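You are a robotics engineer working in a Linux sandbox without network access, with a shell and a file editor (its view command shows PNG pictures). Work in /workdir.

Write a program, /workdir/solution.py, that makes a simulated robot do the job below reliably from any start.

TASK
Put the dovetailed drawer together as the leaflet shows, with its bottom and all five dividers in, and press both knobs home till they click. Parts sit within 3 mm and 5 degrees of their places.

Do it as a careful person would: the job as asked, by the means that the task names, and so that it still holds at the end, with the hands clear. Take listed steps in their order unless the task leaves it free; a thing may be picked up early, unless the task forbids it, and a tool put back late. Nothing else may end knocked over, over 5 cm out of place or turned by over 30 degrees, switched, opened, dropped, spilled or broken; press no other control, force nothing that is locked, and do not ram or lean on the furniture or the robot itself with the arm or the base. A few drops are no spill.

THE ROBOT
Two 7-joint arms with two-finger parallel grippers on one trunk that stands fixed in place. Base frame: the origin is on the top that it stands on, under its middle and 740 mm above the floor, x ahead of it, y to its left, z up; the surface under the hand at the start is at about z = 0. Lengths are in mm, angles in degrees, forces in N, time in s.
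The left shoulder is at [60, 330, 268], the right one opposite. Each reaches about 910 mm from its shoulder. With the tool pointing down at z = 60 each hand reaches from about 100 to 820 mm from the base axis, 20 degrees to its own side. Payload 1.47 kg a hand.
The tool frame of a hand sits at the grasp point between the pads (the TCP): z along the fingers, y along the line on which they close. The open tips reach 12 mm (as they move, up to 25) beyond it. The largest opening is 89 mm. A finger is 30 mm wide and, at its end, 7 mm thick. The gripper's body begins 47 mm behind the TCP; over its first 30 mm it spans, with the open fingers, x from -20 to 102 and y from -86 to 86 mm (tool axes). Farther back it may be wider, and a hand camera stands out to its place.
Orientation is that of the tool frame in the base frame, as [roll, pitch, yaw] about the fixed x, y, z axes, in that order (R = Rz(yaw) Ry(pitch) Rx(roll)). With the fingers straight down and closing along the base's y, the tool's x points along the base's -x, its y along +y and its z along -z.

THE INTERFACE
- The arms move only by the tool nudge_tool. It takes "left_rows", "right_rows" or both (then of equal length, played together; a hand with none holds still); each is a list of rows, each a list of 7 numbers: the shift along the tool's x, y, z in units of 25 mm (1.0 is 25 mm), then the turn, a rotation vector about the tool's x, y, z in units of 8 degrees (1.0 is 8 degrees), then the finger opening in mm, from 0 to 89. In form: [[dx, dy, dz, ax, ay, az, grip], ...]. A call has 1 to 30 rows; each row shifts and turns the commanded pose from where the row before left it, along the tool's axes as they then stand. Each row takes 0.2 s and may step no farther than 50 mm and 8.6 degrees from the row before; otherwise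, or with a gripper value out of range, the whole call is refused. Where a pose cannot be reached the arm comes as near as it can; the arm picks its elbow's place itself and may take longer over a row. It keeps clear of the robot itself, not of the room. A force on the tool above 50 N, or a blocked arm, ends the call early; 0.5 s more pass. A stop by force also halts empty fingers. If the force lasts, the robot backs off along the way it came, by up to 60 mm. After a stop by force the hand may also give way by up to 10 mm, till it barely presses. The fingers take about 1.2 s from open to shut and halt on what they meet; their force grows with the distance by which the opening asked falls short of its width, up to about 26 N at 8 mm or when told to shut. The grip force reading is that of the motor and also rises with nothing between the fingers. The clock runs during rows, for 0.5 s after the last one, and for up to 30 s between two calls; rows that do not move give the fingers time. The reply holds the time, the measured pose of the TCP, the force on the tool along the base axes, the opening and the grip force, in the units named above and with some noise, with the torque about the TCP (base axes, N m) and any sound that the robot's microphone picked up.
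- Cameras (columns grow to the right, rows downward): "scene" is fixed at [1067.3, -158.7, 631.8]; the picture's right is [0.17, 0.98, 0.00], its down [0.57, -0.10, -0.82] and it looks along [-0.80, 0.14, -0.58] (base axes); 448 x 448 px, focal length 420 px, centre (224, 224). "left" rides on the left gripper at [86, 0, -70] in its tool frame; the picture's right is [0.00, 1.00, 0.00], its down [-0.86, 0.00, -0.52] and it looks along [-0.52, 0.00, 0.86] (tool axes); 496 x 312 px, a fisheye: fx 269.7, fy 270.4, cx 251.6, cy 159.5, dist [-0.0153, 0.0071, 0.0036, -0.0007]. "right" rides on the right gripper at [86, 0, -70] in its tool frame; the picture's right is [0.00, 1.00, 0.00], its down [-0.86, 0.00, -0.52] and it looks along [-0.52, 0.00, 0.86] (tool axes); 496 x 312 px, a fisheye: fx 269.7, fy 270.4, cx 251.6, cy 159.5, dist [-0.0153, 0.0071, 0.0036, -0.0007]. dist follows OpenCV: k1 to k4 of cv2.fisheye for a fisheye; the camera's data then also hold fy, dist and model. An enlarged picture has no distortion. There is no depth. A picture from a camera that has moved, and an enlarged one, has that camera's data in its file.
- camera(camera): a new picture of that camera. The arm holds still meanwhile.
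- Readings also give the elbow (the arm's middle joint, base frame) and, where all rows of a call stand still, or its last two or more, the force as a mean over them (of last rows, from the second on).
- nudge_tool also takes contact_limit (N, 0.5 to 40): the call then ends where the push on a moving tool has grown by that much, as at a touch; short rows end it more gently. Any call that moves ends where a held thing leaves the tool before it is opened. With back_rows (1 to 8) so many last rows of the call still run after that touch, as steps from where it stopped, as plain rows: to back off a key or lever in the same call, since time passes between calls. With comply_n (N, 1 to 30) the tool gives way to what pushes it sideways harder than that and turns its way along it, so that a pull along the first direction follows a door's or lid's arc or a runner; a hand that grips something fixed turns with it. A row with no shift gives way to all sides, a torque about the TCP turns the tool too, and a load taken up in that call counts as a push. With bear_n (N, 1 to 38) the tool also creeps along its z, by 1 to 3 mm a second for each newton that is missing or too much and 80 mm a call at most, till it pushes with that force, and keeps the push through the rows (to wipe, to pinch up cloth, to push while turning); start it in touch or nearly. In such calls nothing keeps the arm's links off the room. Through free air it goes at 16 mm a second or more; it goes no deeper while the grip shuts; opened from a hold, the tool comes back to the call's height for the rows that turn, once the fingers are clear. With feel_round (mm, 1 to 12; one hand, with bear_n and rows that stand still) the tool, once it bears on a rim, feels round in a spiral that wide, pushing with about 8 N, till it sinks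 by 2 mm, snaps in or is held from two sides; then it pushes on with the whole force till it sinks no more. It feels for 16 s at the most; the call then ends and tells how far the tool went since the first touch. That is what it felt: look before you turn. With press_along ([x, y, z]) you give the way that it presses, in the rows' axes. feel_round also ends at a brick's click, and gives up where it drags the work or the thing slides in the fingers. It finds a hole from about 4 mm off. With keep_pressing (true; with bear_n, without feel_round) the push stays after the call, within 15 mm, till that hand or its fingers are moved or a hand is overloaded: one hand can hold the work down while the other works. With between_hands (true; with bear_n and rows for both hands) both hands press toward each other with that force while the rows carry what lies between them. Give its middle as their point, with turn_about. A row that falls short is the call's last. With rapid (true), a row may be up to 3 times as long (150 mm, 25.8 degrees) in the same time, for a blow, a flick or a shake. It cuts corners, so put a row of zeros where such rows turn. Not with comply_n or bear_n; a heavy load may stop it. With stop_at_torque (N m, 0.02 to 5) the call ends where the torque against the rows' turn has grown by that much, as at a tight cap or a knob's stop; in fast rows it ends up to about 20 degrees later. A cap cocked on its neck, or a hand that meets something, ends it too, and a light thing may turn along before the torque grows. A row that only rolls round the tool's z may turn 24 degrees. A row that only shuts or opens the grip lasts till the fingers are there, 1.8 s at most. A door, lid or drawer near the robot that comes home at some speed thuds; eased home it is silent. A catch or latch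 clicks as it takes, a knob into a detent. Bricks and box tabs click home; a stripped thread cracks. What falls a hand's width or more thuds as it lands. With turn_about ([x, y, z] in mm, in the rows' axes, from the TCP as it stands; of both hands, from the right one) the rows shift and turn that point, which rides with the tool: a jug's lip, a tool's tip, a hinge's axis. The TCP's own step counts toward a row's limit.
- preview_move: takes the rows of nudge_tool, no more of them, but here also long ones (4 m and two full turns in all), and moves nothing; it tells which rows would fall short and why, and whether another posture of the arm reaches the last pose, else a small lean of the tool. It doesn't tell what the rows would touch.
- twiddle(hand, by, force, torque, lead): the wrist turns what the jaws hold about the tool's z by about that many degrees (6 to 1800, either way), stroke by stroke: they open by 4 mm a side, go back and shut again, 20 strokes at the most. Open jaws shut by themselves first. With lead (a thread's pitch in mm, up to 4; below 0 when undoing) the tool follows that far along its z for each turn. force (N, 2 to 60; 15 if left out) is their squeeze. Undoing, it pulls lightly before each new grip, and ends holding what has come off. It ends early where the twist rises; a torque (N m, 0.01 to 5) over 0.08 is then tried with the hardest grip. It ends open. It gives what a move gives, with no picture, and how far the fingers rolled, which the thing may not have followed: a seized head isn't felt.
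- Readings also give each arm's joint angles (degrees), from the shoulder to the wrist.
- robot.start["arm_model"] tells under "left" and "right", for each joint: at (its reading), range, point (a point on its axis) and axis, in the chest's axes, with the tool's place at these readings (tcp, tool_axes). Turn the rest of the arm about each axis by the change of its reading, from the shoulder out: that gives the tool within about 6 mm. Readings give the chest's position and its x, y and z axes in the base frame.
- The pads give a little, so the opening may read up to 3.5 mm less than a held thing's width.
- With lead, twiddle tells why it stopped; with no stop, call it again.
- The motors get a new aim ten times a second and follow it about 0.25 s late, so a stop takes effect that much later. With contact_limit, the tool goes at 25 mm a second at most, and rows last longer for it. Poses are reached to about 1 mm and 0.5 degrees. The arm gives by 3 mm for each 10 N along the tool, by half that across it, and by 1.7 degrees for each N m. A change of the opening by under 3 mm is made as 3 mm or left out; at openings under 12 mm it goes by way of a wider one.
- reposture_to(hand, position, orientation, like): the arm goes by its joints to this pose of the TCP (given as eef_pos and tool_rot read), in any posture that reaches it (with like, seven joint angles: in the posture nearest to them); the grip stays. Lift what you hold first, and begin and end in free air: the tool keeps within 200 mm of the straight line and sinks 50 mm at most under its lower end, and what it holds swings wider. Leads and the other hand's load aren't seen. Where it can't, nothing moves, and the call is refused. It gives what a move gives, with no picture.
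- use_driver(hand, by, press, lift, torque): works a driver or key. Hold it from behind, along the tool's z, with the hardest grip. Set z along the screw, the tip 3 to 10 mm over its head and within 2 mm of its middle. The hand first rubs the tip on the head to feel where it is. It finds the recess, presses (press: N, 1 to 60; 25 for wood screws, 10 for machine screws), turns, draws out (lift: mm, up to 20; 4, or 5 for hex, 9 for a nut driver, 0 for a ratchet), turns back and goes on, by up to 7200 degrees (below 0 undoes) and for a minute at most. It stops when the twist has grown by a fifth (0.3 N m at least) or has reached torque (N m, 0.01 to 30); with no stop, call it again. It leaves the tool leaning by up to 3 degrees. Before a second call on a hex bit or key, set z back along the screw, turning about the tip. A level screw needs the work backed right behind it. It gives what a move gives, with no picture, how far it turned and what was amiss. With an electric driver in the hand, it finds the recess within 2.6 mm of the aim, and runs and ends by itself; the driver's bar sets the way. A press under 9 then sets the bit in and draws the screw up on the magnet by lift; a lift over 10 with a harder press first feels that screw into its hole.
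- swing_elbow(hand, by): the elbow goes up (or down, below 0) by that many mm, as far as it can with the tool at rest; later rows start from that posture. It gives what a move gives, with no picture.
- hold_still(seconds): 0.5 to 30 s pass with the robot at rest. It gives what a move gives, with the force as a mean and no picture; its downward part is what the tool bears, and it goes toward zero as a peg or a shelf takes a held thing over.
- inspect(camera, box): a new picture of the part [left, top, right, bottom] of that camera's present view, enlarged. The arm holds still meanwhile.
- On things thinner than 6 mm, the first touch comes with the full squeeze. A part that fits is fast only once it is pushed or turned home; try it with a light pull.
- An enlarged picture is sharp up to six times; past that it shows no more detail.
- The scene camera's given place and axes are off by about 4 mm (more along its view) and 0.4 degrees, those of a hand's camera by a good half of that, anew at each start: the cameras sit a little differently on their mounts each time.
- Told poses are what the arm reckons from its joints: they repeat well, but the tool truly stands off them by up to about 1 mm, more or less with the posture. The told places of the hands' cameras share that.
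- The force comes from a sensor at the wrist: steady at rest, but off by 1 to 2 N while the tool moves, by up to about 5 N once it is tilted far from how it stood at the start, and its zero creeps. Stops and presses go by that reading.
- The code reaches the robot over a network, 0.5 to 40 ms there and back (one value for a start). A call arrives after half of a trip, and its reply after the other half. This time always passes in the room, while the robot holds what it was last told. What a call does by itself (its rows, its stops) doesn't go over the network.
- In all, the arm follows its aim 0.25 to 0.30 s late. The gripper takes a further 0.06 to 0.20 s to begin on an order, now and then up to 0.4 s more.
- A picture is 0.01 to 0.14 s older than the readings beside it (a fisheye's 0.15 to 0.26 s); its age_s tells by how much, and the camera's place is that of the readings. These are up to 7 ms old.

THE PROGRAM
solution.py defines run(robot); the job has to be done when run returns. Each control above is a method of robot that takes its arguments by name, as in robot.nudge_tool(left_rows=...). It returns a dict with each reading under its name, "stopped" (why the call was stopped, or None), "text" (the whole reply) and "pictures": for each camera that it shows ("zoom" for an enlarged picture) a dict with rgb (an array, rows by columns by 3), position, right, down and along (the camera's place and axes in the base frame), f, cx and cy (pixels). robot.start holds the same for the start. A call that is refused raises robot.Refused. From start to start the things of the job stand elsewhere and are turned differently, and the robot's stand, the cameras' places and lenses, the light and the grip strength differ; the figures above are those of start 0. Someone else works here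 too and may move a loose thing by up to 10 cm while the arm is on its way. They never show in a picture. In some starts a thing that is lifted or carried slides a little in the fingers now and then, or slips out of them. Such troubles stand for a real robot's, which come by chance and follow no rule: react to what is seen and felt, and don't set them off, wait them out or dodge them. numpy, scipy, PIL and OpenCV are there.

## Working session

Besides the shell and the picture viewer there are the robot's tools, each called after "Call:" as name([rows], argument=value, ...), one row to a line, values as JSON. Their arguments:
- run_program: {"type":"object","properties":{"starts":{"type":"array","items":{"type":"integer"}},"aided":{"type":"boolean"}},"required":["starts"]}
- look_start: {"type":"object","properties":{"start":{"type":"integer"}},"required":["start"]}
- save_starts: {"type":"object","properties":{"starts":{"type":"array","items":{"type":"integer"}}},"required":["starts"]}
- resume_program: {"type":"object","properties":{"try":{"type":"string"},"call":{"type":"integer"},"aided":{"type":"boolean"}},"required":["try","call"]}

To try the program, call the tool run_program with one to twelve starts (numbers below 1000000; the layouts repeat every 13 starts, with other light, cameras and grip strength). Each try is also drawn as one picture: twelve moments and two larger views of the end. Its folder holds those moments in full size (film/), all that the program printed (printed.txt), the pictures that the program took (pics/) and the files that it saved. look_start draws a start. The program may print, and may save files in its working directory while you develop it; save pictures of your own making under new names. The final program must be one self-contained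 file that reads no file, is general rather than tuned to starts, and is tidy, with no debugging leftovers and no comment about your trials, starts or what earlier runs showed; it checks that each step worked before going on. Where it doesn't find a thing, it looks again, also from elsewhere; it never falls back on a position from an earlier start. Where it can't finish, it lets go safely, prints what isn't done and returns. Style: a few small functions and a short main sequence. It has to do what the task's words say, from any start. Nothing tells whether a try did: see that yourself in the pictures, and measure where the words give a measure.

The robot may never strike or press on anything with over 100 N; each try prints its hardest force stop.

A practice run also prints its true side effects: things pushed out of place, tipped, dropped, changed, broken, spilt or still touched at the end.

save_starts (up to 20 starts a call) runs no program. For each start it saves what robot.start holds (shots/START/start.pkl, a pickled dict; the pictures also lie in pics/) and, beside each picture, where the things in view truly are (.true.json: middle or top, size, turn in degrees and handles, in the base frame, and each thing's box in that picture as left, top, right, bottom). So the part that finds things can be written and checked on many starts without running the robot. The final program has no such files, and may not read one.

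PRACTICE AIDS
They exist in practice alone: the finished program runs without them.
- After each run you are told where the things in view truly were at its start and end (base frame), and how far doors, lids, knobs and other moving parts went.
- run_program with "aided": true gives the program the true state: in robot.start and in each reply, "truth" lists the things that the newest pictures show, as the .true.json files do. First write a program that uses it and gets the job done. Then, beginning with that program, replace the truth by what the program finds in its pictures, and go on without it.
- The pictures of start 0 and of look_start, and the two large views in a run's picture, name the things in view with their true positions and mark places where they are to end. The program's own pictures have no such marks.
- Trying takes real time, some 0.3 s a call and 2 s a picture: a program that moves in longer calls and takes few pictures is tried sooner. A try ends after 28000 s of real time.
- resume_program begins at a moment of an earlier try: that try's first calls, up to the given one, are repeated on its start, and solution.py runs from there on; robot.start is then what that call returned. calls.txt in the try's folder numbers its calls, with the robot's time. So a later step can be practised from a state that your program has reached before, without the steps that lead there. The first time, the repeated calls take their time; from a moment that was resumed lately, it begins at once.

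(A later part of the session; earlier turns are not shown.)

Call:
run_program(starts=[95,96,97,98,99,100,101,102,103,104,105,106], aided=true)

```text
start 95: the program ran to its end; ended at 1038 s after 774 calls; force stops 0; side effects: none; picture: runs/039_start95/film.png
truly, at the start (base frame, mm): oak drawer front middle [147.0, -53.0, 31.0], turned -102.0 degrees; left drawer side middle [320.0, -261.0, 31.0], turned -92.0 degrees; right drawer side middle [278.0, -196.0, 31.0], turned -89.0 degrees; drawer back middle [348.0, -336.0, 25.0], turned -6.0 degrees; plywood drawer bottom middle [472.0, 229.0, 84.0], turned -71.0 degrees; long divider middle [407.0, 207.0, 32.0], turned -71.0 degrees; long divider middle [441.0, 218.0, 32.0], turned -71.0 degrees; short divider middle [305.0, 172.0, 32.0], turned -71.0 degrees; short divider middle [339.0, 183.0, 32.0], turned -71.0 degrees; short divider middle [373.0, 195.0, 32.0], turned -71.0 degrees; walnut knob middle [420.0, -91.0, 10.0], turned 104.0 degrees; walnut knob middle [220.0, -136.0, 10.0], turned -44.0 degrees; dovetailed drawer leaflet middle [568.0, -114.0, 133.0], turned -92.0 degrees; divider rack middle [390.0, 201.0, 13.0], turned -71.0 degrees; knob block middle [185.0, -270.0, 8.0], turned -90.0 degrees; cup hinge middle [395.0, 397.0, 38.0], turned -99.0 degrees
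truly, at the end (base frame, mm): oak drawer front middle [260.0, 15.0, 31.0], turned 180.0 degrees; left drawer side middle [357.0, -64.0, 31.0], turned 180.0 degrees; right drawer side middle [160.0, -62.0, 31.0], turned 179.0 degrees; drawer back middle [258.0, -119.0, 37.0], turned 0.0 degrees; plywood drawer bottom middle [259.0, -67.0, 10.0], turned -1.0 degrees; long divider middle [406.0, 206.0, 32.0], turned -71.0 degrees; long divider middle [260.0, -34.0, 32.0], turned 179.0 degrees; short divider middle [304.0, 171.0, 32.0], turned -71.0 degrees; short divider middle [338.0, 183.0, 32.0], turned -71.0 degrees; short divider middle [372.0, 195.0, 32.0], turned -71.0 degrees; walnut knob middle [423.0, -90.0, 10.0], turned 56.0 degrees; walnut knob middle [220.0, 155.0, 10.0], turned -127.0 degrees
DROP long divider 557 [440.5 218.2 162.5]
Setback: the long divider has slipped out of the right hand. @560
STOCK 667 []
The drawer is together, and both knobs are home.
calls 774 t 1037.5

start 96: the program ran to its end; ended at 1432 s after 973 calls; force stops 0; side effects: none; picture: runs/039_start96/film.png
truly, at the start (base frame, mm): oak drawer front middle [204.0, -128.0, 31.0], turned -80.0 degrees; left drawer side middle [350.0, -330.0, 31.0], turned -79.0 degrees; right drawer side middle [376.0, -221.0, 31.0], turned -111.0 degrees; drawer back middle [406.0, -378.0, 25.0], turned 2.0 degrees; plywood drawer bottom middle [385.0, 187.0, 84.0], turned -60.0 degrees; long divider middle [325.0, 152.0, 32.0], turned -60.0 degrees; long divider middle [356.0, 170.0, 32.0], turned -60.0 degrees; short divider middle [232.0, 97.0, 32.0], turned -60.0 degrees; short divider middle [263.0, 115.0, 32.0], turned -60.0 degrees; short divider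 middle [294.0, 134.0, 32.0], turned -60.0 degrees; walnut knob middle [462.0, -427.0, 10.0], turned -131.0 degrees; walnut knob middle [157.0, -290.0, 10.0], turned 137.0 degrees; divider rack middle [310.0, 143.0, 13.0], turned -60.0 degrees; dovetailed drawer leaflet middle [585.0, -60.0, 133.0], turned -91.0 degrees; cup hinge middle [365.0, 347.0, 38.0], turned -78.0 degrees; knob block middle [235.0, -320.0, 8.0], turned -90.0 degrees
truly, at the end (base frame, mm): oak drawer front middle [362.0, -134.0, 31.0], turned 14.0 degrees; left drawer side middle [248.0, -83.0, 31.0], turned 14.0 degrees; right drawer side middle [438.0, -35.0, 31.0], turned 14.0 degrees; drawer back middle [329.0, -5.0, 37.0], turned -166.0 degrees; plywood drawer bottom middle [342.0, -55.0, 10.0], turned 14.0 degrees; long divider middle [340.0, -30.0, 57.0], turned 6.0 degrees; long divider middle [349.0, -87.0, 32.0], turned 14.0 degrees; short divider middle [232.0, 97.0, 32.0], turned -60.0 degrees; short divider middle [263.0, 116.0, 32.0], turned -60.0 degrees; short divider middle [294.0, 134.0, 32.0], turned -60.0 degrees; walnut knob middle [462.0, -427.0, 10.0], turned -131.0 degrees; walnut knob middle [157.0, -290.0, 10.0], turned 137.0 degrees; knob block middle [235.0, -320.0, 8.0], turned -90.0 degrees
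truly, parts that move: way bar (green end pushed in: it drives in; red: o slides from -5 (shut) to 5 (open) mm: 5 at the start, 5 to 5 on the way, 5 at the end; electric cross screwdriver shaft turns from 0 (shut) to 360 (open) degrees: -0 at the start, -0 to -0 on the way, -0 at the end
DROP long divider 656 [344.1 -29.4 163.6]
Setback: the long divider has slipped out of the right hand. @659
STOCK 835 ['long divider']
Setback: the long divider is not to be seen. @835
STOCK 973 ['long divider']
Setback: the long divider is not to be seen. @973
ENDED 973 SystemError('too many setbacks')
calls 973 t 1432.1

start 97: the program ran to its end; ended at 1658 s after 1127 calls; force stops 0; side effects: none; picture: runs/039_start97/film.png
truly, at the start (base frame, mm): oak drawer front middle [230.0, -92.0, 31.0], turned -96.0 degrees; left drawer side middle [338.0, -268.0, 31.0], turned -119.0 degrees; right drawer side middle [326.0, -346.0, 31.0], turned -81.0 degrees; drawer back middle [363.0, -425.0, 25.0], turned -6.0 degrees; plywood drawer bottom middle [428.0, 205.0, 84.0], turned -68.0 degrees; long divider middle [365.0, 179.0, 32.0], turned -68.0 degrees; long divider middle [398.0, 193.0, 32.0], turned -68.0 degrees; short divider middle [265.0, 138.0, 32.0], turned -68.0 degrees; short divider middle [298.0, 151.0, 32.0], turned -68.0 degrees; short divider middle [331.0, 165.0, 32.0], turned -68.0 degrees; walnut knob middle [430.0, -53.0, 10.0], turned 93.0 degrees; walnut knob middle [100.0, -423.0, 10.0], turned -40.0 degrees; divider rack middle [348.0, 172.0, 13.0], turned -68.0 degrees; dovetailed drawer leaflet middle [596.0, -125.0, 133.0], turned -91.0 degrees; cup hinge middle [395.0, 347.0, 38.0], turned -99.0 degrees; knob block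 middle [185.0, -320.0, 8.0], turned -90.0 degrees
truly, at the end (base frame, mm): oak drawer front middle [261.0, -27.0, 31.0], turned -165.0 degrees; left drawer side middle [376.0, -77.0, 31.0], turned -165.0 degrees; right drawer side middle [185.0, -126.0, 31.0], turned -165.0 degrees; drawer back middle [295.0, -155.0, 37.0], turned -166.0 degrees; plywood drawer bottom middle [282.0, -105.0, 10.0], turned -165.0 degrees; long divider middle [284.0, -112.0, 32.0], turned 14.0 degrees; long divider middle [274.0, -73.0, 32.0], turned 14.0 degrees; short divider middle [265.0, 138.0, 32.0], turned -68.0 degrees; short divider middle [298.0, 151.0, 32.0], turned -68.0 degrees; short divider middle [341.0, 169.0, 29.0], turned -67.0 degrees; walnut knob middle [430.0, -53.0, 10.0], turned 93.0 degrees; walnut knob middle [100.0, -423.0, 10.0], turned -40.0 degrees; hinge screw middle [145.0, 613.0, 18.0], turned 90.0 degrees; electric cross screwdriver middle [380.0, 782.0, 159.0], turned 0.0 degrees; hinge screw middle [145.0, 581.0, 18.0], turned 90.0 degrees; way bar (green end pushed in: it drives in; red: o middle [380.0, 777.0, 108.0], slid to 5.0 (shut -5.0, open 5.0)
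truly, parts that move: way bar (green end pushed in: it drives in; red: o slides from -5 (shut) to 5 (open) mm: 5 at the start, 5 to 5 on the way, 5 at the end; electric cross screwdriver shaft turns from 0 (shut) to 360 (open) degrees: -0 at the start, -0 to -0 on the way, -0 at the end
DROP short divider 781 [332.7 164.5 161. ]
Setback: the short divider has slipped out of the left hand. @784
STOCK 958 ['short divider']
Setback: the short divider is not to be seen. @958
STOCK 1127 ['short divider']
Setback: the short divider is not to be seen. @1127
ENDED 1127 SystemError('too many setbacks')
calls 1127 t 1657.4

start 98: the program ran to its end; ended at 1650 s after 1207 calls; force stops 0; side effects: drawer leaflet is still touched; picture: runs/039_start98/film.png
truly, at the start (base frame, mm): oak drawer front middle [150.0, -67.0, 31.0], turned -82.0 degrees; left drawer side middle [297.0, -222.0, 31.0], turned -88.0 degrees; right drawer side middle [317.0, -267.0, 31.0], turned -94.0 degrees; drawer back middle [322.0, -318.0, 25.0], turned -7.0 degrees; plywood drawer bottom middle [340.0, 219.0, 84.0], turned -95.0 degrees; long divider middle [271.0, 225.0, 32.0], turned -95.0 degrees; long divider middle [307.0, 222.0, 32.0], turned -95.0 degrees; short divider middle [164.0, 235.0, 32.0], turned -95.0 degrees; short divider middle [200.0, 231.0, 32.0], turned -95.0 degrees; short divider middle [236.0, 228.0, 32.0], turned -95.0 degrees; walnut knob middle [37.0, -220.0, 10.0], turned -127.0 degrees; walnut knob middle [270.0, -172.0, 10.0], turned -58.0 degrees; dovetailed drawer leaflet middle [557.0, -163.0, 133.0], turned -91.0 degrees; divider rack middle [254.0, 227.0, 13.0], turned -95.0 degrees; knob block middle [185.0, -270.0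, 8.0], turned -90.0 degrees; cup hinge middle [395.0, 397.0, 38.0], turned -99.0 degrees
truly, at the end (base frame, mm): oak drawer front middle [322.0, 36.0, 31.0], turned -180.0 degrees; left drawer side middle [421.0, -40.0, 31.0], turned -179.0 degrees; right drawer side middle [224.0, -41.0, 31.0], turned 180.0 degrees; drawer back middle [323.0, -97.0, 37.0], turned 0.0 degrees; plywood drawer bottom middle [323.0, -44.0, 10.0], turned -180.0 degrees; long divider middle [322.0, -51.0, 32.0], turned -180.0 degrees; long divider middle [322.0, -12.0, 32.0], turned 0.0 degrees; short divider middle [164.0, 235.0, 32.0], turned -95.0 degrees; short divider middle [401.0, -142.0, 9.0], turned 166.0 degrees; short divider middle [322.0, -32.0, 32.0], turned -90.0 degrees; walnut knob middle [37.0, -220.0, 10.0], turned -127.0 degrees; walnut knob middle [270.0, -172.0, 10.0], turned -58.0 degrees; dovetailed drawer leaflet middle [558.0, -163.0, 133.0], turned -91.0 degrees; divider rack middle [254.0, 227.0, 13.0], turned -95.0 degrees
DROP short divider 874 [ 420.8 -111.8  231.8]
Setback: the short divider has slipped out of the right hand. @877
STOCK 1049 []
Setback: the fingers meet something on their way to the short divider. @1063
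STOCK 1191 []
Setback: the fingers meet something on their way to the short divider. @1204
ENDED 1204 SystemError('too many setbacks')
calls 1204 t 1650.2

start 99: the program ran to its end; ended at 1579 s after 1114 calls; force stops 0; side effects: none; picture: runs/039_start99/film.png
truly, at the start (base frame, mm): oak drawer front middle [292.0, 240.0, 31.0], turned 38.0 degrees; left drawer side middle [239.0, 344.0, 31.0], turned 71.0 degrees; right drawer side middle [340.0, 490.0, 31.0], turned 35.0 degrees; drawer back middle [399.0, 526.0, 25.0], turned 143.0 degrees; plywood drawer bottom middle [12.0, 185.0, 84.0], turned 52.0 degrees; long divider middle [66.0, 142.0, 32.0], turned 52.0 degrees; long divider middle [38.0, 164.0, 32.0], turned 52.0 degrees; short divider middle [151.0, 75.0, 32.0], turned 52.0 degrees; short divider middle [123.0, 97.0, 32.0], turned 52.0 degrees; short divider middle [94.0, 120.0, 32.0], turned 52.0 degrees; walnut knob middle [175.0, 271.0, 10.0], turned -129.0 degrees; walnut knob middle [127.0, 424.0, 10.0], turned 33.0 degrees; knob block middle [414.0, 392.0, 8.0], turned 45.0 degrees; dovetailed drawer leaflet middle [46.0, 582.0, 133.0], turned 42.0 degrees
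truly, at the end (base frame, mm): oak drawer front middle [359.0, 63.0, 31.0], turned 0.0 degrees; left drawer side middle [261.0, 140.0, 31.0], turned 0.0 degrees; right drawer side middle [457.0, 139.0, 31.0], turned 0.0 degrees; drawer back middle [359.0, 195.0, 37.0], turned 0.0 degrees; plywood drawer bottom middle [359.0, 144.0, 10.0], turned 180.0 degrees; long divider middle [360.0, 150.0, 32.0], turned 0.0 degrees; long divider middle [359.0, 110.0, 32.0], turned 0.0 degrees; short divider middle [151.0, 75.0, 32.0], turned 52.0 degrees; short divider middle [123.0, 97.0, 32.0], turned 52.0 degrees; short divider middle [314.0, 129.0, 71.0], turned 77.0 degrees; walnut knob middle [173.0, 273.0, 10.0], turned -177.0 degrees; walnut knob middle [127.0, 424.0, 10.0], turned 33.0 degrees; divider rack middle [80.0, 131.0, 13.0], turned 52.0 degrees; knob block middle [414.0, 392.0, 8.0], turned 45.0 degrees
Setback: the left side has slipped out of the right hand. @179
STOCK 327 []
Setback: the back has slipped out of the left hand. @664
STOCK 759 []
DROP short divider 1106 [314.5 133.8 177.3]
Setback: the short divider has slipped out of the right hand. @1109
ENDED 1109 SystemError('too many setbacks')
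calls 1109 t 1578.5

start 100: the program ran to its end; ended at 1170 s after 974 calls; force stops 0; side effects: none; picture: runs/039_start100/film.png
truly, at the start (base frame, mm): oak drawer front middle [179.0, -53.0, 31.0], turned -67.0 degrees; left drawer side middle [314.0, -213.0, 31.0], turned -78.0 degrees; right drawer side middle [368.0, -271.0, 31.0], turned -85.0 degrees; drawer back middle [330.0, -378.0, 25.0], turned 6.0 degrees; plywood drawer bottom middle [426.0, 214.0, 84.0], turned -80.0 degrees; long divider middle [358.0, 202.0, 32.0], turned -80.0 degrees; long divider middle [393.0, 208.0, 32.0], turned -80.0 degrees; short divider middle [252.0, 183.0, 32.0], turned -80.0 degrees; short divider middle [287.0, 189.0, 32.0], turned -80.0 degrees; short divider middle [323.0, 195.0, 32.0], turned -80.0 degrees; walnut knob middle [275.0, 30.0, 10.0], turned -97.0 degrees; walnut knob middle [365.0, 60.0, 10.0], turned -161.0 degrees; divider rack middle [340.0, 199.0, 13.0], turned -80.0 degrees; cup hinge middle [395.0, 397.0, 38.0], turned -99.0 degrees; dovetailed drawer leaflet middle [581.0, -95.0, 133.0], turned -88.0 degrees; cup hinge middle [315.0, 397.0, 38.0], turned -78.0 degrees
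truly, at the end (base frame, mm): oak drawer front middle [317.0, -158.0, 31.0], turned 22.0 degrees; left drawer side middle [197.0, -123.0, 31.0], turned 22.0 degrees; right drawer side middle [378.0, -48.0, 31.0], turned 22.0 degrees; drawer back middle [266.0, -34.0, 37.0], turned -158.0 degrees; plywood drawer bottom middle [286.0, -82.0, 10.0], turned 22.0 degrees; long divider middle [355.0, 204.0, 32.0], turned -80.0 degrees; long divider middle [299.0, -113.0, 32.0], turned -157.0 degrees; short divider middle [250.0, 183.0, 32.0], turned -80.0 degrees; short divider middle [285.0, 189.0, 32.0], turned -80.0 degrees; short divider middle [320.0, 195.0, 32.0], turned -80.0 degrees; walnut knob middle [275.0, 30.0, 10.0], turned -97.0 degrees; walnut knob middle [366.0, 57.0, 10.0], turned -113.0 degrees; divider rack middle [338.0, 198.0, 13.0], turned -80.0 degrees; cup hinge middle [395.0, 397.0, 38.0], turned -99.0 degrees; cup hinge middle [315.0, 397.0, 38.0], turned -78.0 degrees; hinge cover middle [232.0, 397.0, 5.0], turned -84.0 degrees
Setback: the bottom does not go in. @447
Setback: the bottom does not go in. @590
DROP long divider 968 [355.8 201.4 161.3]
Setback: the long divider has slipped out of the left hand. @971
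ENDED 971 SystemError('too many setbacks')
calls 971 t 1169.7

start 101: the program ran to its end; ended at 1766 s after 1286 calls; force stops 0; side effects: none; picture: runs/039_start101/film.png
truly, at the start (base frame, mm): oak drawer front middle [236.0, -123.0, 31.0], turned -68.0 degrees; left drawer side middle [398.0, -252.0, 31.0], turned -73.0 degrees; right drawer side middle [396.0, -348.0, 31.0], turned -89.0 degrees; drawer back middle [407.0, -412.0, 25.0], turned -10.0 degrees; plywood drawer bottom middle [352.0, 201.0, 84.0], turned -64.0 degrees; long divider middle [291.0, 171.0, 32.0], turned -64.0 degrees; long divider middle [323.0, 187.0, 32.0], turned -64.0 degrees; short divider middle [194.0, 123.0, 32.0], turned -64.0 degrees; short divider middle [226.0, 139.0, 32.0], turned -64.0 degrees; short divider middle [258.0, 155.0, 32.0], turned -64.0 degrees; walnut knob middle [371.0, -163.0, 10.0], turned 0.0 degrees; walnut knob middle [452.0, -189.0, 10.0], turned -121.0 degrees; dovetailed drawer leaflet middle [626.0, -186.0, 133.0], turned -90.0 degrees; knob block middle [235.0, -320.0, 8.0], turned -90.0 degrees; divider rack middle [274.0, 163.0, 13.0], turned -64.0 degrees; cup hinge middle [365.0, 347.0, 38.0], turned -78.0 degrees
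truly, at the end (base frame, mm): oak drawer front middle [380.0, 39.0, 31.0], turned -179.0 degrees; left drawer side middle [480.0, -36.0, 31.0], turned -179.0 degrees; right drawer side middle [283.0, -39.0, 31.0], turned -179.0 degrees; drawer back middle [383.0, -94.0, 37.0], turned 1.0 degrees; plywood drawer bottom middle [382.0, -42.0, 10.0], turned -179.0 degrees; long divider middle [381.0, -49.0, 32.0], turned 1.0 degrees; long divider middle [381.0, -9.0, 32.0], turned -179.0 degrees; short divider middle [202.0, 127.0, 29.0], turned -63.0 degrees; short divider middle [427.0, -28.0, 32.0], turned 91.0 degrees; short divider middle [381.0, -29.0, 32.0], turned 91.0 degrees; walnut knob middle [371.0, -163.0, 10.0], turned 0.0 degrees; walnut knob middle [452.0, -189.0, 10.0], turned -121.0 degrees; hinge screw middle [195.0, 517.0, 18.0], turned 90.0 degrees; hinge screw middle [195.0, 549.0, 18.0], turned 90.0 degrees; hinge screw middle [195.0, 581.0, 18.0], turned 90.0 degrees; screw block middle [195.0, 565.0, 8.0], turned -90.0 degrees
truly, parts that move: way bar (green end pushed in: it drives in; red: o slides from -5 (shut) to 5 (open) mm: 5 at the start, 5 to 5 on the way, 5 at the end; electric cross screwdriver shaft turns from 0 (shut) to 360 (open) degrees: -0 at the start, -0 to -0 on the way, -0 at the end
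DROP short divider 969 [195.2 122.6 162.4]
Setback: the short divider has slipped out of the right hand. @972
STOCK 1135 ['short divider']
Setback: the short divider is not to be seen. @1135
STOCK 1286 ['short divider']
Setback: the short divider is not to be seen. @1286
ENDED 1286 SystemError('too many setbacks')
calls 1286 t 1765.7

start 102: the program ran to its end; ended at 1218 s after 847 calls; force stops 0; side effects: none; picture: runs/039_start102/film.png
truly, at the start (base frame, mm): oak drawer front middle [208.0, -66.0, 31.0], turned -103.0 degrees; left drawer side middle [366.0, -177.0, 31.0], turned -84.0 degrees; right drawer side middle [349.0, -274.0, 31.0], turned -89.0 degrees; drawer back middle [278.0, -359.0, 25.0], turned 2.0 degrees; plywood drawer bottom middle [379.0, 160.0, 84.0], turned -99.0 degrees; long divider middle [311.0, 171.0, 32.0], turned -99.0 degrees; long divider middle [347.0, 165.0, 32.0], turned -99.0 degrees; short divider middle [204.0, 187.0, 32.0], turned -99.0 degrees; short divider middle [240.0, 182.0, 32.0], turned -99.0 degrees; short divider middle [275.0, 176.0, 32.0], turned -99.0 degrees; walnut knob middle [93.0, -186.0, 10.0], turned -166.0 degrees; walnut knob middle [120.0, -95.0, 10.0], turned -164.0 degrees; dovetailed drawer leaflet middle [555.0, -149.0, 133.0], turned -90.0 degrees; divider rack middle [293.0, 174.0, 13.0], turned -99.0 degrees; knob block middle [185.0, -270.0, 8.0], turned -90.0 degrees; cup hinge middle [395.0, 397.0, 38.0], turned -99.0 degrees
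truly, at the end (base frame, mm): oak drawer front middle [340.0, -136.0, 31.0], turned 14.0 degrees; left drawer side middle [225.0, -85.0, 31.0], turned 15.0 degrees; right drawer side middle [415.0, -36.0, 31.0], turned 14.0 degrees; drawer back middle [306.0, -6.0, 37.0], turned -166.0 degrees; plywood drawer bottom middle [319.0, -57.0, 10.0], turned 14.0 degrees; long divider middle [311.0, 171.0, 32.0], turned -99.0 degrees; long divider middle [327.0, -67.0, 57.0], turned -158.0 degrees; short divider middle [204.0, 187.0, 32.0], turned -99.0 degrees; short divider middle [240.0, 182.0, 32.0], turned -99.0 degrees; short divider middle [275.0, 176.0, 32.0], turned -99.0 degrees; walnut knob middle [93.0, -186.0, 10.0], turned -166.0 degrees; walnut knob middle [121.0, -98.0, 10.0], turned -115.0 degrees; dovetailed drawer leaflet middle [555.0, -149.0, 133.0], turned -90.0 degrees; divider rack middle [293.0, 174.0, 13.0], turned -99.0 degrees; knob block middle [185.0, -270.0, 8.0], turned -90.0 degrees
Setback: the bottom does not go in. @446
DROP long divider 662 [336.  -65.4 168.2]
Setback: the long divider has slipped out of the right hand. @665
STOCK 847 ['long divider']
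Setback: the long divider is not to be seen. @847
ENDED 847 SystemError('too many setbacks')
calls 847 t 1217.8

start 103: the program ran to its end; ended at 1043 s after 681 calls; force stops 0; side effects: none; picture: runs/039_start103/film.png
truly, at the start (base frame, mm): oak drawer front middle [142.0, -50.0, 31.0], turned -92.0 degrees; left drawer side middle [247.0, -152.0, 31.0], turned -123.0 degrees; right drawer side middle [318.0, -271.0, 31.0], turned -85.0 degrees; drawer back middle [331.0, -320.0, 25.0], turned 0.0 degrees; plywood drawer bottom middle [364.0, 192.0, 84.0], turned -117.0 degrees; long divider middle [303.0, 224.0, 32.0], turned -117.0 degrees; long divider middle [335.0, 207.0, 32.0], turned -117.0 degrees; short divider middle [207.0, 273.0, 32.0], turned -117.0 degrees; short divider middle [239.0, 257.0, 32.0], turned -117.0 degrees; short divider middle [271.0, 240.0, 32.0], turned -117.0 degrees; walnut knob middle [202.0, 89.0, 10.0], turned 85.0 degrees; walnut knob middle [414.0, -384.0, 10.0], turned 82.0 degrees; dovetailed drawer leaflet middle [573.0, -94.0, 133.0], turned -93.0 degrees; divider rack middle [287.0, 232.0, 13.0], turned -117.0 degrees; cup hinge middle [395.0, 397.0, 38.0], turned -99.0 degrees; cup hinge middle [315.0, 397.0, 38.0], turned -78.0 degrees
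truly, at the end (base frame, mm): oak drawer front middle [300.0, -92.0, 31.0], turned -15.0 degrees; left drawer side middle [226.0, 8.0, 31.0], turned -15.0 degrees; right drawer side middle [415.0, -43.0, 31.0], turned -15.0 degrees; drawer back middle [331.0, -320.0, 25.0], turned 0.0 degrees; plywood drawer bottom middle [424.0, 79.0, 45.0], turned -56.0 degrees; long divider middle [302.0, 224.0, 32.0], turned -117.0 degrees; long divider middle [334.0, 208.0, 32.0], turned -117.0 degrees; short divider middle [206.0, 274.0, 32.0], turned -117.0 degrees; short divider middle [238.0, 257.0, 32.0], turned -117.0 degrees; short divider middle [270.0, 241.0, 32.0], turned -117.0 degrees; walnut knob middle [202.0, 89.0, 10.0], turned 85.0 degrees; walnut knob middle [414.0, -384.0, 10.0], turned 82.0 degrees; knob block middle [185.0, -270.0, 8.0], turned -90.0 degrees
truly, parts that move: way bar (green end pushed in: it drives in; red: o slides from -5 (shut) to 5 (open) mm: 5 at the start, 5 to 5 on the way, 5 at the end
DROP bottom 331 [317.2  13.7 306.3]
Setback: the bottom has slipped out of the left hand. @334
STOCK 521 ['bottom']
Setback: the bottom is not to be seen. @521
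STOCK 681 ['bottom']
Setback: the bottom is not to be seen. @681
ENDED 681 SystemError('too many setbacks')
calls 681 t 1043.3

start 104: the program ran to its end; ended at 1102 s after 808 calls; force stops 0; side effects: none; picture: runs/039_start104/film.png
truly, at the start (base frame, mm): oak drawer front middle [326.0, -101.0, 31.0], turned 8.0 degrees; left drawer side middle [407.0, 84.0, 31.0], turned -6.0 degrees; right drawer side middle [541.0, 60.0, 31.0], turned -15.0 degrees; drawer back middle [611.0, 104.0, 25.0], turned 95.0 degrees; plywood drawer bottom middle [117.0, 170.0, 84.0], turned 23.0 degrees; long divider middle [144.0, 107.0, 32.0], turned 23.0 degrees; long divider middle [130.0, 140.0, 32.0], turned 23.0 degrees; short divider middle [187.0, 8.0, 32.0], turned 23.0 degrees; short divider middle [172.0, 41.0, 32.0], turned 23.0 degrees; short divider middle [158.0, 74.0, 32.0], turned 23.0 degrees; walnut knob middle [536.0, -174.0, 10.0], turned -55.0 degrees; walnut knob middle [261.0, -191.0, 10.0], turned -16.0 degrees; knob block middle [520.0, -65.0, 8.0], turned 0.0 degrees; dovetailed drawer leaflet middle [399.0, 346.0, 133.0], turned -1.0 degrees; divider rack middle [151.0, 91.0, 13.0], turned 23.0 degrees
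truly, at the end (base frame, mm): oak drawer front middle [337.0, -122.0, 31.0], turned 180.0 degrees; left drawer side middle [435.0, -199.0, 31.0], turned 180.0 degrees; right drawer side middle [239.0, -198.0, 31.0], turned 180.0 degrees; drawer back middle [337.0, -255.0, 37.0], turned 180.0 degrees; plywood drawer bottom middle [337.0, -202.0, 10.0], turned 0.0 degrees; long divider middle [144.0, 107.0, 32.0], turned 23.0 degrees; long divider middle [337.0, -170.0, 32.0], turned 0.0 degrees; short divider middle [187.0, 7.0, 32.0], turned 23.0 degrees; short divider middle [173.0, 40.0, 32.0], turned 23.0 degrees; short divider middle [158.0, 73.0, 32.0], turned 23.0 degrees; walnut knob middle [536.0, -174.0, 10.0], turned -55.0 degrees; walnut knob middle [351.0, 113.0, 10.0], turned 6.0 degrees; dovetailed drawer leaflet middle [399.0, 346.0, 133.0], turned -1.0 degrees
DROP long divider 566 [339.4 -38.1 202. ]
Setback: the long divider has slipped out of the right hand. @569
STOCK 680 []
The drawer is together, and both knobs are home.
calls 808 t 1102.4

start 105: the program ran to its end; ended at 1167 s after 711 calls; force stops 0; side effects: none; picture: runs/039_start105/film.png
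truly, at the start (base frame, mm): oak drawer front middle [238.0, -87.0, 31.0], turned -92.0 degrees; left drawer side middle [412.0, -253.0, 31.0], turned -73.0 degrees; right drawer side middle [355.0, -348.0, 31.0], turned -97.0 degrees; drawer back middle [290.0, -400.0, 25.0], turned 5.0 degrees; plywood drawer bottom middle [396.0, 201.0, 84.0], turned -61.0 degrees; long divider middle [336.0, 168.0, 32.0], turned -61.0 degrees; long divider middle [368.0, 186.0, 32.0], turned -61.0 degrees; short divider middle [242.0, 116.0, 32.0], turned -61.0 degrees; short divider middle [273.0, 134.0, 32.0], turned -61.0 degrees; short divider middle [305.0, 151.0, 32.0], turned -61.0 degrees; walnut knob middle [109.0, -159.0, 10.0], turned -50.0 degrees; walnut knob middle [302.0, -193.0, 10.0], turned -59.0 degrees; divider rack middle [320.0, 160.0, 13.0], turned -61.0 degrees; knob block middle [235.0, -320.0, 8.0], turned -90.0 degrees; dovetailed drawer leaflet middle [625.0, -190.0, 133.0], turned -95.0 degrees; cup hinge middle [365.0, 347.0, 38.0], turned -78.0 degrees
truly, at the end (base frame, mm): oak drawer front middle [379.0, -134.0, 31.0], turned 0.0 degrees; left drawer side middle [281.0, -57.0, 31.0], turned 0.0 degrees; right drawer side middle [477.0, -56.0, 31.0], turned 0.0 degrees; drawer back middle [290.0, -400.0, 25.0], turned 5.0 degrees; plywood drawer bottom middle [333.0, 168.0, 55.0], turned -60.0 degrees; long divider middle [368.0, 186.0, 32.0], turned -61.0 degrees; short divider middle [242.0, 116.0, 32.0], turned -61.0 degrees; short divider middle [273.0, 134.0, 32.0], turned -61.0 degrees; walnut knob middle [109.0, -159.0, 10.0], turned -50.0 degrees; walnut knob middle [140.0, -69.0, 10.0], turned 53.0 degrees; knob block middle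 [235.0, -320.0, 8.0], turned -90.0 degrees
truly, parts that move: way bar (green end pushed in: it drives in; red: o slides from -5 (shut) to 5 (open) mm: 5 at the start, 5 to 5 on the way, 5 at the end; electric cross screwdriver shaft turns from 0 (shut) to 360 (open) degrees: -0 at the start, -0 to -0 on the way, -0 at the end
DROP bottom 389 [395.2 200.8 123.3]
Setback: the bottom has slipped out of the left hand. @392
STOCK 552 ['rack', 'bottom', 'long divider', 'long divider', 'short divider', 'short divider', 'short divider']
Setback: the bottom is not to be seen. @552
STOCK 708 ['rack', 'bottom', 'long divider', 'long divider', 'short divider', 'short divider', 'short divider']
Setback: the bottom is not to be seen. @708
ENDED 708 SystemError('too many setbacks')
calls 708 t 1167.1

start 106: the program ran to its end; ended at 1023 s after 624 calls; force stops 0; side effects: none; picture: runs/039_start106/film.png
truly, at the start (base frame, mm): oak drawer front middle [200.0, -56.0, 31.0], turned -70.0 degrees; left drawer side middle [297.0, -239.0, 31.0], turned -102.0 degrees; right drawer side middle [342.0, -307.0, 31.0], turned -89.0 degrees; drawer back middle [287.0, -359.0, 25.0], turned 5.0 degrees; plywood drawer bottom middle [394.0, 169.0, 84.0], turned -123.0 degrees; long divider middle [336.0, 206.0, 32.0], turned -123.0 degrees; long divider middle [366.0, 187.0, 32.0], turned -123.0 degrees; short divider middle [245.0, 265.0, 32.0], turned -123.0 degrees; short divider middle [275.0, 245.0, 32.0], turned -123.0 degrees; short divider middle [306.0, 226.0, 32.0], turned -123.0 degrees; walnut knob middle [104.0, -68.0, 10.0], turned -131.0 degrees; walnut knob middle [313.0, -175.0, 10.0], turned -42.0 degrees; dovetailed drawer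 leaflet middle [571.0, -179.0, 133.0], turned -90.0 degrees; divider rack middle [321.0, 216.0, 13.0], turned -123.0 degrees; knob block middle [185.0, -270.0, 8.0], turned -90.0 degrees; cup hinge middle [315.0, 397.0, 38.0], turned -78.0 degrees
truly, at the end (base frame, mm): oak drawer front middle [319.0, -27.0, 31.0], turned 180.0 degrees; left drawer side middle [417.0, -105.0, 31.0], turned -180.0 degrees; right drawer side middle [221.0, -104.0, 31.0], turned -180.0 degrees; drawer back middle [287.0, -359.0, 25.0], turned 5.0 degrees; plywood drawer bottom middle [328.0, -89.0, 41.0], turned -90.0 degrees; long divider middle [336.0, 206.0, 32.0], turned -123.0 degrees; long divider middle [366.0, 187.0, 32.0], turned -123.0 degrees; short divider middle [245.0, 265.0, 32.0], turned -123.0 degrees; short divider middle [275.0, 245.0, 32.0], turned -123.0 degrees; short divider middle [306.0, 226.0, 32.0], turned -123.0 degrees; walnut knob middle [104.0, -68.0, 10.0], turned -131.0 degrees; walnut knob middle [460.0, 109.0, 10.0], turned -127.0 degrees; knob block middle [185.0, -270.0, 8.0], turned -90.0 degrees; divider rack middle [321.0, 216.0, 13.0], turned -123.0 degrees
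truly, parts that move: way bar (green end pushed in: it drives in; red: o slides from -5 (shut) to 5 (open) mm: 5 at the start, 5 to 5 on the way, 5 at the end
DROP bottom 368 [454.4 -59.4 374.5]
Setback: the bottom has slipped out of the right hand. @371
STOCK 504 []
Setback: no arm can bring the bottom to its place. @504
STOCK 624 []
Setback: no arm can bring the bottom to its place. @624
ENDED 624 SystemError('too many setbacks')
calls 624 t 1022.8
```

```bash
cd /workdir; ls; wc -l src/*.py; ls runs | tail -30
```

```text
build.py
dev
mont.py
pics
runs
shots
show.py
solution.py
src
start0
   66 src/a_geom.py
  147 src/b_parts.py
  219 src/c_vision.py
   61 src/d_chain.py
  262 src/e_arm.py
   55 src/f_ground.py
  124 src/g_cell.py
  134 src/h_find.py
  217 src/i_job.py
  120 src/j_hands.py
  218 src/k_fit.py
  253 src/l_steps.py
 1876 total
035_start80
035_start81
036_start74
037_start70
037_start71
037_start73
038_start82
038_start83
038_start84
038_start85
038_start86
038_start87
038_start88
038_start89
038_start90
038_start91
038_start92
038_start93
039_start100
039_start101
039_start102
039_start103
039_start104
039_start105
039_start106
039_start95
039_start96
039_start97
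039_start98
039_start99
```

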